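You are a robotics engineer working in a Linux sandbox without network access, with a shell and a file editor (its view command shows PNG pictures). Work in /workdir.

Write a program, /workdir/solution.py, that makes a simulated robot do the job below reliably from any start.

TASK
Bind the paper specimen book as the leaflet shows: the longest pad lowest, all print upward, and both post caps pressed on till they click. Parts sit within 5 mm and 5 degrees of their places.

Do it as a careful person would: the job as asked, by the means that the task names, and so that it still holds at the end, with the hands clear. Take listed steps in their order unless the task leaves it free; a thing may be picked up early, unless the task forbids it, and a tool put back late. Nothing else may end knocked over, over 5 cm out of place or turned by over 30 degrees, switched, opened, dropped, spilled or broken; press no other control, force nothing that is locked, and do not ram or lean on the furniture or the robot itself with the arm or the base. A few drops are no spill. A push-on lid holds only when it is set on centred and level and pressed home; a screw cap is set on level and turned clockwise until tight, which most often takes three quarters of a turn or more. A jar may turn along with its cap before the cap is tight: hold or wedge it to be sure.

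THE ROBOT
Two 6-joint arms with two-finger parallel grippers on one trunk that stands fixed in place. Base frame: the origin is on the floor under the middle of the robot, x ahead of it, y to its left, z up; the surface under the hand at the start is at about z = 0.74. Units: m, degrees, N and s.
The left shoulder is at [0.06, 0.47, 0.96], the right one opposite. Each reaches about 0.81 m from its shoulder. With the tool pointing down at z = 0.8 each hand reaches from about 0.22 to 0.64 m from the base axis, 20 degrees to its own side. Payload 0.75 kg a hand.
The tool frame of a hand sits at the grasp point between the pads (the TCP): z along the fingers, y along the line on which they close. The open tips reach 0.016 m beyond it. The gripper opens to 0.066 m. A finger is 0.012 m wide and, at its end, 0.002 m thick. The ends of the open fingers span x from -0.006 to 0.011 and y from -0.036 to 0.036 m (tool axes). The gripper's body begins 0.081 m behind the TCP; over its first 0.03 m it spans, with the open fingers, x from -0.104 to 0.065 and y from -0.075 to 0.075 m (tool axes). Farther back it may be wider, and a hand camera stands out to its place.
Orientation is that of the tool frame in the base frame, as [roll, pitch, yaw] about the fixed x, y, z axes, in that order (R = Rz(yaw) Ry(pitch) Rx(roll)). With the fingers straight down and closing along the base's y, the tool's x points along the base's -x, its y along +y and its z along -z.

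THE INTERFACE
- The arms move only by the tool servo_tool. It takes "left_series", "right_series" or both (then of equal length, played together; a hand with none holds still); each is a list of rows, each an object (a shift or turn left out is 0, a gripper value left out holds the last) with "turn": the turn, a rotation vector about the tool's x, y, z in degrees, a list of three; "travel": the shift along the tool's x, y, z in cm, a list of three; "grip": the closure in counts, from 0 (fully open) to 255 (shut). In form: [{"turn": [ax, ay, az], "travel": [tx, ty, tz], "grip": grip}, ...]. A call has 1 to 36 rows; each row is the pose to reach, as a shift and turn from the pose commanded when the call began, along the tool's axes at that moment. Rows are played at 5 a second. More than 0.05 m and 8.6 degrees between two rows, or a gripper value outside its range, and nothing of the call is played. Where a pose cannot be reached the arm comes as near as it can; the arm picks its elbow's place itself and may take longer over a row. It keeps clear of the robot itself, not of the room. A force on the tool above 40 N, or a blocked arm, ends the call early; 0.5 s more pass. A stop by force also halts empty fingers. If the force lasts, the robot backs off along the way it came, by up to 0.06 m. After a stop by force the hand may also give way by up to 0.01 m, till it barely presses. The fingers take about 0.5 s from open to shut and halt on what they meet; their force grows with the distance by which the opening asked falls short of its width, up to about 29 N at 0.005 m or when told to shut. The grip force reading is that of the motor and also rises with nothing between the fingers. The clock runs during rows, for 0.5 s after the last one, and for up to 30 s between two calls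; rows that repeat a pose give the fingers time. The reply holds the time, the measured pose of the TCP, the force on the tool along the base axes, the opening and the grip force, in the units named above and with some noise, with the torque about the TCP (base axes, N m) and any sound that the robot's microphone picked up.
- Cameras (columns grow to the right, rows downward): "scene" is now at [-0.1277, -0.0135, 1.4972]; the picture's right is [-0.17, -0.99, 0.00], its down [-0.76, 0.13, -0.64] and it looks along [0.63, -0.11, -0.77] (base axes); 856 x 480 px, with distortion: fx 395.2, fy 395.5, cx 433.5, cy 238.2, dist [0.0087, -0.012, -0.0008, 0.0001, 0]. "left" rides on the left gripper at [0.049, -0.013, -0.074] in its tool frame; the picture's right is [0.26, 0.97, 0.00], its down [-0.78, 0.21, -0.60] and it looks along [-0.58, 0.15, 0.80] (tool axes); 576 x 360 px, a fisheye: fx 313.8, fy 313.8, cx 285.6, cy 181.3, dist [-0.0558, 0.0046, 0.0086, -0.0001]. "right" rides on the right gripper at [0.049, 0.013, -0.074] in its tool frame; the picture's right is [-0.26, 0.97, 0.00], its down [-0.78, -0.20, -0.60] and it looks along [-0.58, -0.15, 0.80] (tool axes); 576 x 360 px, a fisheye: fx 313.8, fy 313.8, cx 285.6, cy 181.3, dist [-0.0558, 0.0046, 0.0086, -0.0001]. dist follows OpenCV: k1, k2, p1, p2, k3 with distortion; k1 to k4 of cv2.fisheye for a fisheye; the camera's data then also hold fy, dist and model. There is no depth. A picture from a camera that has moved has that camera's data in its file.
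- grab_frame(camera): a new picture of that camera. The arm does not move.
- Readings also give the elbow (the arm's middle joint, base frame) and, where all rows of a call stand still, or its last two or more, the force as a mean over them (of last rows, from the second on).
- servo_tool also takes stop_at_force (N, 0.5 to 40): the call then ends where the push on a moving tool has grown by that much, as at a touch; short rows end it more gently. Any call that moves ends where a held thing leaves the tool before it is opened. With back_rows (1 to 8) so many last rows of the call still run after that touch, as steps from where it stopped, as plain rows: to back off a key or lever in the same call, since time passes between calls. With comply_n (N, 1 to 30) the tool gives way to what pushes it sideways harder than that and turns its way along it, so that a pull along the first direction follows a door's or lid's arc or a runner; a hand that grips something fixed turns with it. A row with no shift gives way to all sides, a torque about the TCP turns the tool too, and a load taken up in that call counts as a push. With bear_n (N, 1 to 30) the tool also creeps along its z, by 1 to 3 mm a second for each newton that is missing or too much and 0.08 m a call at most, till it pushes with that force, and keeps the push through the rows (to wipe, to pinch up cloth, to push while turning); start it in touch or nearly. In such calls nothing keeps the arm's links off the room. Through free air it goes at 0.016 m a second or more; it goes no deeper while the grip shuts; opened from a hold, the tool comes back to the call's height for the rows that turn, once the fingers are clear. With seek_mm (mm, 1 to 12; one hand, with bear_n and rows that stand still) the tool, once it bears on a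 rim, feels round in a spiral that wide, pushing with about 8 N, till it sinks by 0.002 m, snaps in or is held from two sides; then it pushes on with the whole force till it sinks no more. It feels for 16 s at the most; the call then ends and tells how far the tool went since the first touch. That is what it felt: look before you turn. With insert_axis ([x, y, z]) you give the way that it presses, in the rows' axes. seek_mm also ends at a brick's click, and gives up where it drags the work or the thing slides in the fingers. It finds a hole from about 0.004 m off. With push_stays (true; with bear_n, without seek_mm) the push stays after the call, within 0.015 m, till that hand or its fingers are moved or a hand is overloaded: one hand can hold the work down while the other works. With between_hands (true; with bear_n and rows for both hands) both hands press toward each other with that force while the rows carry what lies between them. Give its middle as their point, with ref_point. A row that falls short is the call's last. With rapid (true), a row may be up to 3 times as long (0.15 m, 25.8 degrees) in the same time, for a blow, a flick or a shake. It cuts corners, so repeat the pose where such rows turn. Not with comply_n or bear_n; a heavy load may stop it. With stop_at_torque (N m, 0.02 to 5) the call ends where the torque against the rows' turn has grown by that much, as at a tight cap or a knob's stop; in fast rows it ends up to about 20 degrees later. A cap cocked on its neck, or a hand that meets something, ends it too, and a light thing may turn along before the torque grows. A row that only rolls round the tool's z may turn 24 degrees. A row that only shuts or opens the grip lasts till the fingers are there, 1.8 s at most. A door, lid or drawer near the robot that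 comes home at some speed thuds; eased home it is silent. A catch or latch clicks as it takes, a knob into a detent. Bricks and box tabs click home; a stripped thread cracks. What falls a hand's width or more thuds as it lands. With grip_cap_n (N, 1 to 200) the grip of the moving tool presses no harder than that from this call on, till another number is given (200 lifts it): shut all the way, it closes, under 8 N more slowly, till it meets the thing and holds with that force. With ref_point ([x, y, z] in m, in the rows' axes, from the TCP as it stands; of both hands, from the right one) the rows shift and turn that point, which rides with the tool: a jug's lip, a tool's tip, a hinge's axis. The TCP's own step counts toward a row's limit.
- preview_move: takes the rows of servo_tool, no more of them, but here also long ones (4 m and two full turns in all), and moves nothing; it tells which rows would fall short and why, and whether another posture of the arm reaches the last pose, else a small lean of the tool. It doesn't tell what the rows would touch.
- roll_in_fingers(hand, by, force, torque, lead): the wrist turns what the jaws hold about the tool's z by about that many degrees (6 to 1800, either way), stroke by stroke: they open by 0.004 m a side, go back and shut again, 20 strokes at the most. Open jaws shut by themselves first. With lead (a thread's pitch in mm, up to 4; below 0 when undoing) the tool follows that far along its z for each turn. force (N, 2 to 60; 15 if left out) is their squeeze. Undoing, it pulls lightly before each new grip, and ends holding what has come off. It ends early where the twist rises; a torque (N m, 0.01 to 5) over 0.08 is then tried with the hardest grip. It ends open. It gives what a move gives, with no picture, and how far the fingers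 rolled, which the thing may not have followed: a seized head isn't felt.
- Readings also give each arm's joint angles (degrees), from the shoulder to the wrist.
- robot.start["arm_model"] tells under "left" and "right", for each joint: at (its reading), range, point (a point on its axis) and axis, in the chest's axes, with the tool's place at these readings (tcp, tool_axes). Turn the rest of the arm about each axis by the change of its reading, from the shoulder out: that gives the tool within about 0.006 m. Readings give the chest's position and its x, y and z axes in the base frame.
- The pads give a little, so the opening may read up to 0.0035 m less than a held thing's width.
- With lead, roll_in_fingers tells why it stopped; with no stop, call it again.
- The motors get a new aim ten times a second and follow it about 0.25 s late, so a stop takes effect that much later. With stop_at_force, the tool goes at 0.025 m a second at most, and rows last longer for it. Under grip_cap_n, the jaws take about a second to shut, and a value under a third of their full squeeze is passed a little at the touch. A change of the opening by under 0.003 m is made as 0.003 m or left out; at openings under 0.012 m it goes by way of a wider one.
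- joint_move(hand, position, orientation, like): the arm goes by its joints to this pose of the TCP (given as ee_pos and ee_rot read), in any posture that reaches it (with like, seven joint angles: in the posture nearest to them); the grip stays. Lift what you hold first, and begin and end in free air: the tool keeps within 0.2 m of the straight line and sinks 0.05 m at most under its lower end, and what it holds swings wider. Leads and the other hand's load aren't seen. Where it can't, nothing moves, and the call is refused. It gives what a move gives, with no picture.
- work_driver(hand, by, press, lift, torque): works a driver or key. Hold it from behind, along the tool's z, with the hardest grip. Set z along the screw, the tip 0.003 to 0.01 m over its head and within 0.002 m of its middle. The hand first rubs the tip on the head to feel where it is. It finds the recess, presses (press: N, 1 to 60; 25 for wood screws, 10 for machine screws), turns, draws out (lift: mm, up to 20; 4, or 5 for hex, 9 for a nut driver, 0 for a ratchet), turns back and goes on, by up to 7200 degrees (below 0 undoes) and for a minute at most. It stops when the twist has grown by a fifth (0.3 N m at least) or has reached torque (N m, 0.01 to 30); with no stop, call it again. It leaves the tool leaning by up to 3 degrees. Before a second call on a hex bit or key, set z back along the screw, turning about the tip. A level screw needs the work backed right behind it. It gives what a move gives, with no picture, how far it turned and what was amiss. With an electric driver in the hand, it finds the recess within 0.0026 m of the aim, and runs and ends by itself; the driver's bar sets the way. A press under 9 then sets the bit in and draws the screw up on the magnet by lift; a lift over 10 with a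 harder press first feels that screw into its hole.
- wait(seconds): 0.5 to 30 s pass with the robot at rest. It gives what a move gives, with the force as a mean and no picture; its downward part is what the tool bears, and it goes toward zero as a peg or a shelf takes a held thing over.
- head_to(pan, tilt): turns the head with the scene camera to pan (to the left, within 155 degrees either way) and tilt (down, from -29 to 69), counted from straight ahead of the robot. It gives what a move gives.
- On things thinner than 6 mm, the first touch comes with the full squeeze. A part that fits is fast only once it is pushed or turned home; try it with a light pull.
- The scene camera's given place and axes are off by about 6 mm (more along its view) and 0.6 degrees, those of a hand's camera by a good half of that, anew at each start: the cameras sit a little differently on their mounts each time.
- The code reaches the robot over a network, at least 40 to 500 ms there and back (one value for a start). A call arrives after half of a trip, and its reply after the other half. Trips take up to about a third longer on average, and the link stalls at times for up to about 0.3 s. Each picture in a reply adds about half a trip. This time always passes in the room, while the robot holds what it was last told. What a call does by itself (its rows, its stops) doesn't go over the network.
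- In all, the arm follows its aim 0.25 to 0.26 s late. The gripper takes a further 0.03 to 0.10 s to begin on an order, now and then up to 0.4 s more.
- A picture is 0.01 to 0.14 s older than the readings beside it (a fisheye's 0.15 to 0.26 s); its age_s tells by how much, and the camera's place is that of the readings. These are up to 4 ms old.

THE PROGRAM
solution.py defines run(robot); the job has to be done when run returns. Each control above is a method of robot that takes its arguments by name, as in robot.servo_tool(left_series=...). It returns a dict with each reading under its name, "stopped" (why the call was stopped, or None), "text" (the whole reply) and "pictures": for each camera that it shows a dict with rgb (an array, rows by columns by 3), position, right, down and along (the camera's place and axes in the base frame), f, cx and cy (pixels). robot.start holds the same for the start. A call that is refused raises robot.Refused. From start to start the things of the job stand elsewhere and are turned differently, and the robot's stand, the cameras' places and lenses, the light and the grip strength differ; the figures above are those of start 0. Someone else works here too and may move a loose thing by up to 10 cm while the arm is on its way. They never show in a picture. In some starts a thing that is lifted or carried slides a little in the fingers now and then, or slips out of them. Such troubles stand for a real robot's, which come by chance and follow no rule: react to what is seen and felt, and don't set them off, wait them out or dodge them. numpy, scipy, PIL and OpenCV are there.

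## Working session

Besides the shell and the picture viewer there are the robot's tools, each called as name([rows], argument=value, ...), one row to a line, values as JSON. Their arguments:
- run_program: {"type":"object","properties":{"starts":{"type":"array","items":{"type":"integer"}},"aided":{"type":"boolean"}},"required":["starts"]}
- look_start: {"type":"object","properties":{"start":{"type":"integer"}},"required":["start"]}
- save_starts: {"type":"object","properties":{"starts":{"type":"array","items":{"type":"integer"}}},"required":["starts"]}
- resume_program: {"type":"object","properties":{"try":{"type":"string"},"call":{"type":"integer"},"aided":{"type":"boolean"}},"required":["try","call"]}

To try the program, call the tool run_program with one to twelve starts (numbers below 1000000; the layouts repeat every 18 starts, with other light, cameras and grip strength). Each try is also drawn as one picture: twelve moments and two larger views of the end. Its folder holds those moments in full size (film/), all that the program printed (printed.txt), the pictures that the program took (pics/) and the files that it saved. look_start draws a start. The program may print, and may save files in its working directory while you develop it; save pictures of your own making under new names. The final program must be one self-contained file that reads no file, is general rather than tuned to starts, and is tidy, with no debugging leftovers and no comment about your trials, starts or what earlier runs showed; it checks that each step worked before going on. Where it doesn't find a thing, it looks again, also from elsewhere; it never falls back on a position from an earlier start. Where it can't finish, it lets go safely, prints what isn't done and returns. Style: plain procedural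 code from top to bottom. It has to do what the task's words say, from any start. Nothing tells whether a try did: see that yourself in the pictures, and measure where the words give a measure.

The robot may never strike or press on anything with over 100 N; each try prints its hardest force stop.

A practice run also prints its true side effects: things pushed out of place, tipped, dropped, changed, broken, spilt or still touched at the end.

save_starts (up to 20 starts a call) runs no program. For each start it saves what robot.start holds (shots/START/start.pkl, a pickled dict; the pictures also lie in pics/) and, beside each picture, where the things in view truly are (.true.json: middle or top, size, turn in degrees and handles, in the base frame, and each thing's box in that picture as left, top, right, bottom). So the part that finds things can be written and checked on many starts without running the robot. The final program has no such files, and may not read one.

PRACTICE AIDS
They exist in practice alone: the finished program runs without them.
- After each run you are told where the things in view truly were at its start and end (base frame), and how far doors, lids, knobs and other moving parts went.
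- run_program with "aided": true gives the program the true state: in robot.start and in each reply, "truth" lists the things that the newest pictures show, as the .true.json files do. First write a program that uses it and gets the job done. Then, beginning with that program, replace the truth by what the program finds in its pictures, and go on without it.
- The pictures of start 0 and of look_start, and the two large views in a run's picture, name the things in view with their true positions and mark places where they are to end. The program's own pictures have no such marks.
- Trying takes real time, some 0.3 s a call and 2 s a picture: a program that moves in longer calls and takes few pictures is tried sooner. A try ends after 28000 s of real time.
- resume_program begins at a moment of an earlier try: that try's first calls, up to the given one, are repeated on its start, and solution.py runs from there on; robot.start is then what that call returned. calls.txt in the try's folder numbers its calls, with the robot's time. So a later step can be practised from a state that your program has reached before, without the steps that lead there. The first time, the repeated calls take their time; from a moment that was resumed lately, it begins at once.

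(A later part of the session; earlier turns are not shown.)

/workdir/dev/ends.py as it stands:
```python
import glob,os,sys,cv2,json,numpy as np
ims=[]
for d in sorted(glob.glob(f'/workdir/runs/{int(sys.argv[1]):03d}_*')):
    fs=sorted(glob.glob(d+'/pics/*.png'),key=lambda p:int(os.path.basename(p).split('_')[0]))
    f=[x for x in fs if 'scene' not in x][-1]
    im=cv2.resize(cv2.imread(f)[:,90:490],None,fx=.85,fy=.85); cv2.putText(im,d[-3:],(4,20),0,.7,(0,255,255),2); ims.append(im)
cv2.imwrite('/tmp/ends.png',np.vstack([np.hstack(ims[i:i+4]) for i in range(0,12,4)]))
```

View /tmp/ends.png

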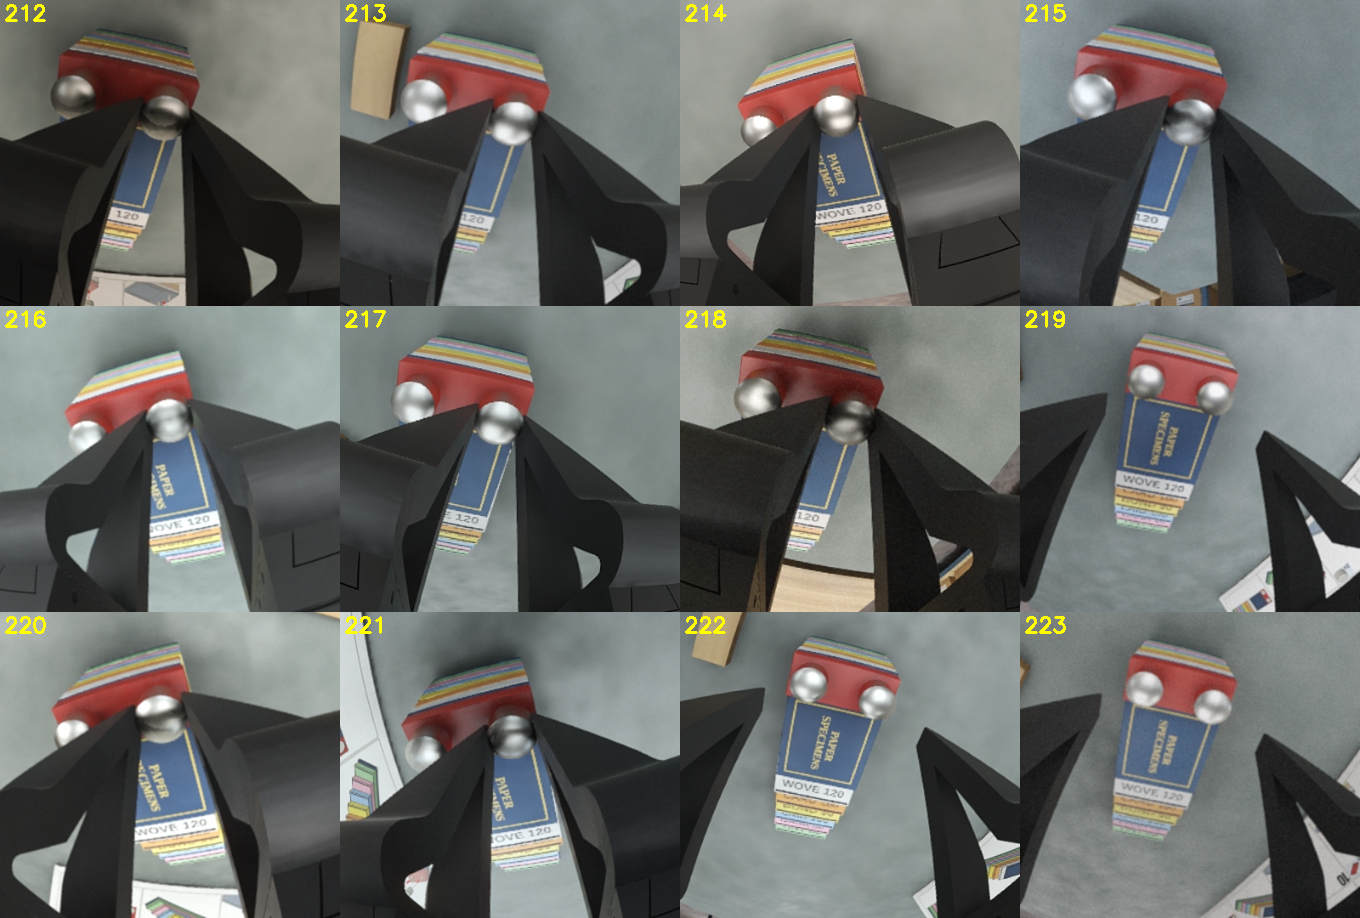

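View /workdir/runs/039_start213/film.png

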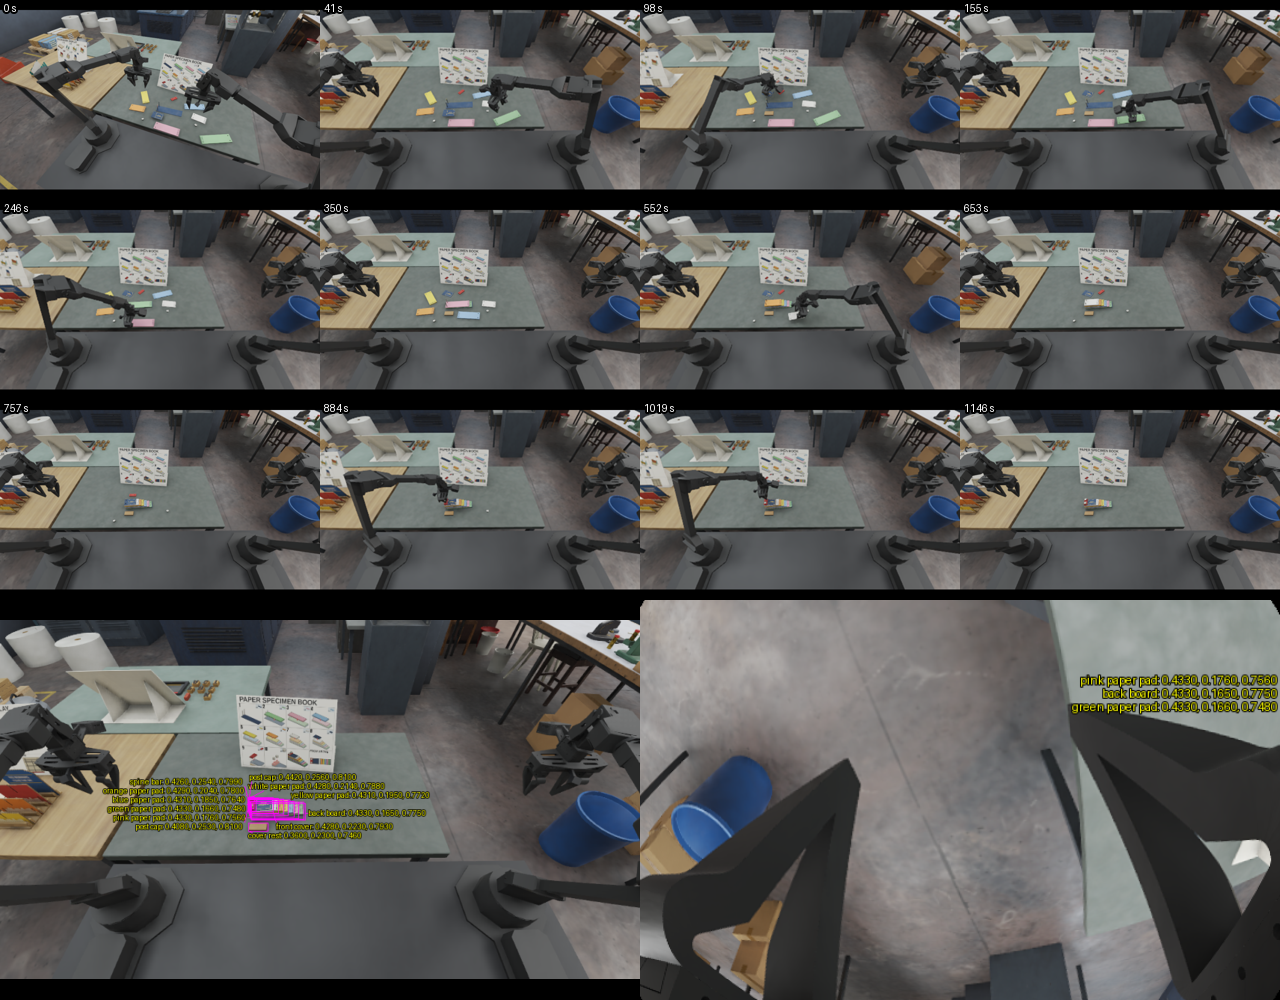

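run_program(starts=[224,225,226,227,228,229])

```text
start 224: the program ran to its end; ended at 923 s after 444 calls; force stops 0; side effects: none; picture: runs/040_start224/film.png
truly, at the start (base frame, m): back board middle [0.465, -0.196, 0.775], turned 94.0 degrees; green paper pad middle [0.279, -0.462, 0.744], turned 95.0 degrees; pink paper pad middle [0.325, 0.004, 0.744], turned -170.0 degrees; blue paper pad middle [0.537, -0.464, 0.744], turned 71.0 degrees; yellow paper pad middle [0.525, 0.118, 0.744], turned 165.0 degrees; orange paper pad middle [0.339, 0.162, 0.744], turned 77.0 degrees; white paper pad middle [0.415, -0.456, 0.744], turned -94.0 degrees; front cover middle [0.337, -0.243, 0.753], turned -93.0 degrees; spine bar middle [0.25, -0.211, 0.744], turned -77.0 degrees; post cap middle [0.293, -0.147, 0.746], turned 103.0 degrees; post cap middle [0.449, -0.333, 0.746], turned -159.0 degrees; specimen book leaflet middle [0.722, -0.249, 0.873], turned -93.0 degrees
truly, at the end (base frame, m): back board middle [0.453, -0.2, 0.775], turned 90.0 degrees; green paper pad middle [0.453, -0.202, 0.748], turned 90.0 degrees; pink paper pad middle [0.453, -0.211, 0.756], turned 90.0 degrees; blue paper pad middle [0.453, -0.221, 0.764], turned 90.0 degrees; yellow paper pad middle [0.453, -0.231, 0.772], turned 90.0 degrees; orange paper pad middle [0.453, -0.24, 0.78], turned 90.0 degrees; white paper pad middle [0.453, -0.25, 0.788], turned 91.0 degrees; front cover middle [0.453, -0.259, 0.793], turned 90.0 degrees; spine bar middle [0.454, -0.29, 0.799], turned 90.0 degrees; post cap middle [0.47, -0.29, 0.81], turned 126.0 degrees; post cap middle [0.436, -0.29, 0.81], turned -99.0 degrees; yellow tier card middle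 [0.328, 0.805, 0.781], turned -90.0 degrees; orange tier card middle [0.376, 0.805, 0.793], turned -90.0 degrees; red tier card middle [0.424, 0.805, 0.804], turned -90.0 degrees; header card middle [0.472, 0.805, 0.818], turned -90.0 degrees; grooved card holder middle [0.4, 0.805, 0.753], turned -90.0 degrees
The book is bound.

start 225: the program ran to its end; ended at 857 s after 417 calls; force stops 0; side effects: none; picture: runs/040_start225/film.png
truly, at the start (base frame, m): back board middle [0.5, 0.173, 0.775], turned -140.0 degrees; green paper pad middle [0.386, -0.031, 0.744], turned 7.0 degrees; pink paper pad middle [0.418, 0.437, 0.744], turned 91.0 degrees; blue paper pad middle [0.561, -0.172, 0.744], turned 14.0 degrees; yellow paper pad middle [0.538, 0.441, 0.744], turned -48.0 degrees; orange paper pad middle [0.312, 0.411, 0.744], turned -81.0 degrees; white paper pad middle [0.332, 0.068, 0.744], turned -2.0 degrees; front cover middle [0.33, 0.21, 0.753], turned -123.0 degrees; spine bar middle [0.334, -0.129, 0.744], turned 173.0 degrees; post cap middle [0.421, -0.196, 0.746], turned 160.0 degrees; post cap middle [0.53, 0.035, 0.746], turned -173.0 degrees; specimen book leaflet middle [0.721, 0.127, 0.873], turned -89.0 degrees
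truly, at the end (base frame, m): back board middle [0.481, 0.253, 0.775], turned -138.0 degrees; green paper pad middle [0.482, 0.255, 0.748], turned -138.0 degrees; pink paper pad middle [0.49, 0.26, 0.756], turned -137.0 degrees; blue paper pad middle [0.497, 0.267, 0.764], turned -137.0 degrees; yellow paper pad middle [0.503, 0.273, 0.772], turned -137.0 degrees; orange paper pad middle [0.51, 0.28, 0.78], turned -137.0 degrees; white paper pad middle [0.517, 0.287, 0.788], turned -137.0 degrees; front cover middle [0.524, 0.293, 0.793], turned -137.0 degrees; spine bar middle [0.547, 0.314, 0.799], turned -137.0 degrees; post cap middle [0.536, 0.327, 0.81], turned -41.0 degrees; post cap middle [0.558, 0.301, 0.81], turned 8.0 degrees
Setback: the back board is not where it was
The book is bound.

start 226: the program ran to its end; ended at 812 s after 419 calls; force stops 0; side effects: none; picture: runs/040_start226/film.png
truly, at the start (base frame, m): back board middle [0.444, 0.148, 0.775], turned -94.0 degrees; green paper pad middle [0.33, -0.041, 0.744], turned -92.0 degrees; pink paper pad middle [0.484, 0.368, 0.744], turned -87.0 degrees; blue paper pad middle [0.549, -0.095, 0.744], turned -107.0 degrees; yellow paper pad middle [0.599, 0.32, 0.744], turned -88.0 degrees; orange paper pad middle [0.403, 0.402, 0.744], turned -85.0 degrees; white paper pad middle [0.432, -0.071, 0.744], turned -101.0 degrees; front cover middle [0.355, 0.156, 0.753], turned -96.0 degrees; spine bar middle [0.33, 0.267, 0.744], turned 170.0 degrees; post cap middle [0.57, 0.104, 0.746], turned -73.0 degrees; post cap middle [0.528, 0.069, 0.746], turned -67.0 degrees
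truly, at the end (base frame, m): back board middle [0.438, 0.155, 0.775], turned -91.0 degrees; green paper pad middle [0.438, 0.157, 0.748], turned -91.0 degrees; pink paper pad middle [0.439, 0.167, 0.756], turned -90.0 degrees; blue paper pad middle [0.439, 0.176, 0.764], turned -90.0 degrees; yellow paper pad middle [0.44, 0.185, 0.772], turned -90.0 degrees; orange paper pad middle [0.439, 0.195, 0.78], turned -90.0 degrees; white paper pad middle [0.44, 0.205, 0.788], turned -90.0 degrees; front cover middle [0.439, 0.214, 0.793], turned -90.0 degrees; spine bar middle [0.439, 0.245, 0.799], turned 90.0 degrees; post cap middle [0.422, 0.245, 0.81], turned 17.0 degrees; post cap middle [0.456, 0.245, 0.81], turned 159.0 degrees
Setback: the pink pad is not where it was
The book is bound.

start 227: the program ran to its end; ended at 846 s after 378 calls; force stops 0; side effects: none; picture: runs/040_start227/film.png
truly, at the start (base frame, m): back board middle [0.481, 0.158, 0.775], turned -97.0 degrees; green paper pad middle [0.305, -0.169, 0.744], turned 95.0 degrees; pink paper pad middle [0.443, 0.387, 0.744], turned -103.0 degrees; blue paper pad middle [0.523, -0.081, 0.744], turned -91.0 degrees; yellow paper pad middle [0.591, 0.41, 0.744], turned -119.0 degrees; orange paper pad middle [0.342, 0.403, 0.744], turned -92.0 degrees; white paper pad middle [0.511, -0.243, 0.744], turned 76.0 degrees; front cover middle [0.387, 0.23, 0.753], turned -82.0 degrees; spine bar middle [0.342, 0.098, 0.744], turned 123.0 degrees; post cap middle [0.326, 0.241, 0.746], turned -2.0 degrees; post cap middle [0.409, 0.089, 0.746], turned 57.0 degrees; specimen book leaflet middle [0.731, 0.106, 0.873], turned -89.0 degrees
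truly, at the end (base frame, m): back board middle [0.476, 0.165, 0.775], turned -95.0 degrees; green paper pad middle [0.475, 0.167, 0.748], turned -95.0 degrees; pink paper pad middle [0.476, 0.176, 0.756], turned -95.0 degrees; blue paper pad middle [0.477, 0.185, 0.764], turned -95.0 degrees; yellow paper pad middle [0.478, 0.195, 0.772], turned -94.0 degrees; orange paper pad middle [0.479, 0.204, 0.78], turned -94.0 degrees; white paper pad middle [0.48, 0.214, 0.788], turned -95.0 degrees; front cover middle [0.48, 0.223, 0.793], turned -95.0 degrees; spine bar middle [0.483, 0.254, 0.799], turned 85.0 degrees; post cap middle [0.466, 0.256, 0.81], turned -40.0 degrees; post cap middle [0.5, 0.253, 0.81], turned 116.0 degrees
The book is bound.

start 228: the program ran to its end; ended at 810 s after 409 calls; force stops 0; side effects: none; picture: runs/040_start228/film.png
truly, at the start (base frame, m): back board middle [0.553, 0.202, 0.775], turned -83.0 degrees; green paper pad middle [0.391, -0.018, 0.744], turned -86.0 degrees; pink paper pad middle [0.433, 0.447, 0.744], turned -90.0 degrees; blue paper pad middle [0.605, -0.064, 0.744], turned -116.0 degrees; yellow paper pad middle [0.537, 0.463, 0.744], turned -68.0 degrees; orange paper pad middle [0.322, 0.518, 0.744], turned -81.0 degrees; white paper pad middle [0.48, 0.021, 0.744], turned -102.0 degrees; front cover middle [0.341, 0.367, 0.753], turned -88.0 degrees; spine bar middle [0.385, 0.287, 0.744], turned -74.0 degrees; post cap middle [0.359, 0.157, 0.746], turned 119.0 degrees; post cap middle [0.32, -0.138, 0.746], turned -158.0 degrees; cover rest middle [0.341, 0.367, 0.746], turned -88.0 degrees
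truly, at the end (base frame, m): back board middle [0.543, 0.205, 0.775], turned -80.0 degrees; green paper pad middle [0.543, 0.207, 0.748], turned -80.0 degrees; pink paper pad middle [0.541, 0.217, 0.756], turned -80.0 degrees; blue paper pad middle [0.539, 0.226, 0.764], turned -80.0 degrees; yellow paper pad middle [0.538, 0.235, 0.772], turned -80.0 degrees; orange paper pad middle [0.536, 0.244, 0.78], turned -80.0 degrees; white paper pad middle [0.534, 0.254, 0.788], turned -80.0 degrees; front cover middle [0.533, 0.264, 0.793], turned -79.0 degrees; spine bar middle [0.527, 0.294, 0.799], turned -80.0 degrees; post cap middle [0.544, 0.297, 0.81], turned 98.0 degrees; post cap middle [0.51, 0.291, 0.81], turned -61.0 degrees; cover rest middle [0.341, 0.367, 0.746], turned -88.0 degrees
Setback: the first cap sits badly in the fingers
The book is bound.

start 229: the program ran to its end; ended at 842 s after 410 calls; force stops 0; side effects: none; picture: runs/040_start229/film.png
truly, at the start (base frame, m): back board middle [0.492, 0.145, 0.775], turned -87.0 degrees; green paper pad middle [0.349, -0.209, 0.744], turned -91.0 degrees; pink paper pad middle [0.432, 0.37, 0.744], turned -93.0 degrees; blue paper pad middle [0.657, -0.201, 0.744], turned 171.0 degrees; yellow paper pad middle [0.546, 0.374, 0.744], turned 58.0 degrees; orange paper pad middle [0.314, 0.374, 0.744], turned -79.0 degrees; white paper pad middle [0.465, -0.063, 0.744], turned -105.0 degrees; front cover middle [0.337, 0.143, 0.753], turned -90.0 degrees; spine bar middle [0.592, 0.058, 0.744], turned -55.0 degrees; post cap middle [0.545, -0.058, 0.746], turned -13.0 degrees; post cap middle [0.311, 0.22, 0.746], turned -123.0 degrees
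truly, at the end (base frame, m): back board middle [0.487, 0.151, 0.775], turned -85.0 degrees; green paper pad middle [0.488, 0.153, 0.748], turned -85.0 degrees; pink paper pad middle [0.486, 0.163, 0.756], turned -85.0 degrees; blue paper pad middle [0.486, 0.172, 0.764], turned -85.0 degrees; yellow paper pad middle [0.485, 0.181, 0.772], turned -85.0 degrees; orange paper pad middle [0.485, 0.191, 0.78], turned -84.0 degrees; white paper pad middle [0.484, 0.201, 0.788], turned -84.0 degrees; front cover middle [0.483, 0.21, 0.793], turned -85.0 degrees; spine bar middle [0.48, 0.241, 0.799], turned 95.0 degrees; post cap middle [0.497, 0.242, 0.81], turned -167.0 degrees; post cap middle [0.463, 0.239, 0.81], turned -150.0 degrees
Setback: the right arm was stopped: stopped in row 11 (right hand): the held thing left the tool; the commanded pose is now the measured one
The book is bound.
```

```bash
cd /workdir && sed -i 's/np.hstack(ims\[i:i+4\]) for i in range(0,12,4)/np.hstack(ims[i:i+3]) for i in range(0,len(ims),3)/' dev/ends.py && python dev/ends.py 40; cat src/p?.py | cmp - solution.py && cmp solution.py runs/040_start229/solution.py && cmp solution.py runs/039_start212/solution.py && echo "final file unchanged"; for k in "left the tool" "sits badly" "not where it was\|other way round"; do echo "$k: $(grep -l "$k" runs/039_*/printed.txt runs/040_*/printed.txt | wc -l)"; done
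```

```text
final file unchanged
left the tool: 5
sits badly: 2
not where it was\|other way round: 6
```

View /tmp/ends.png

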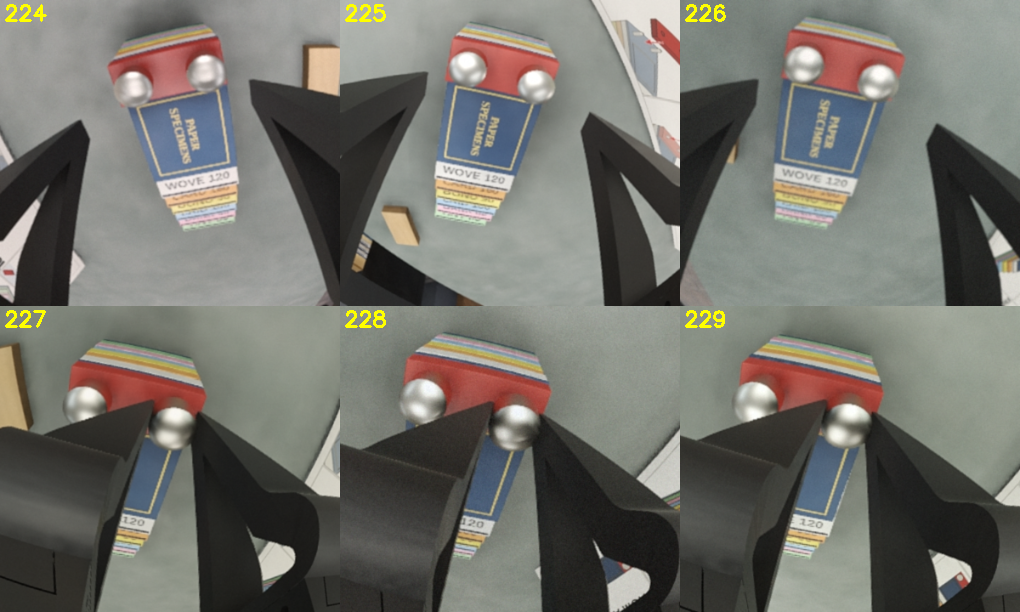

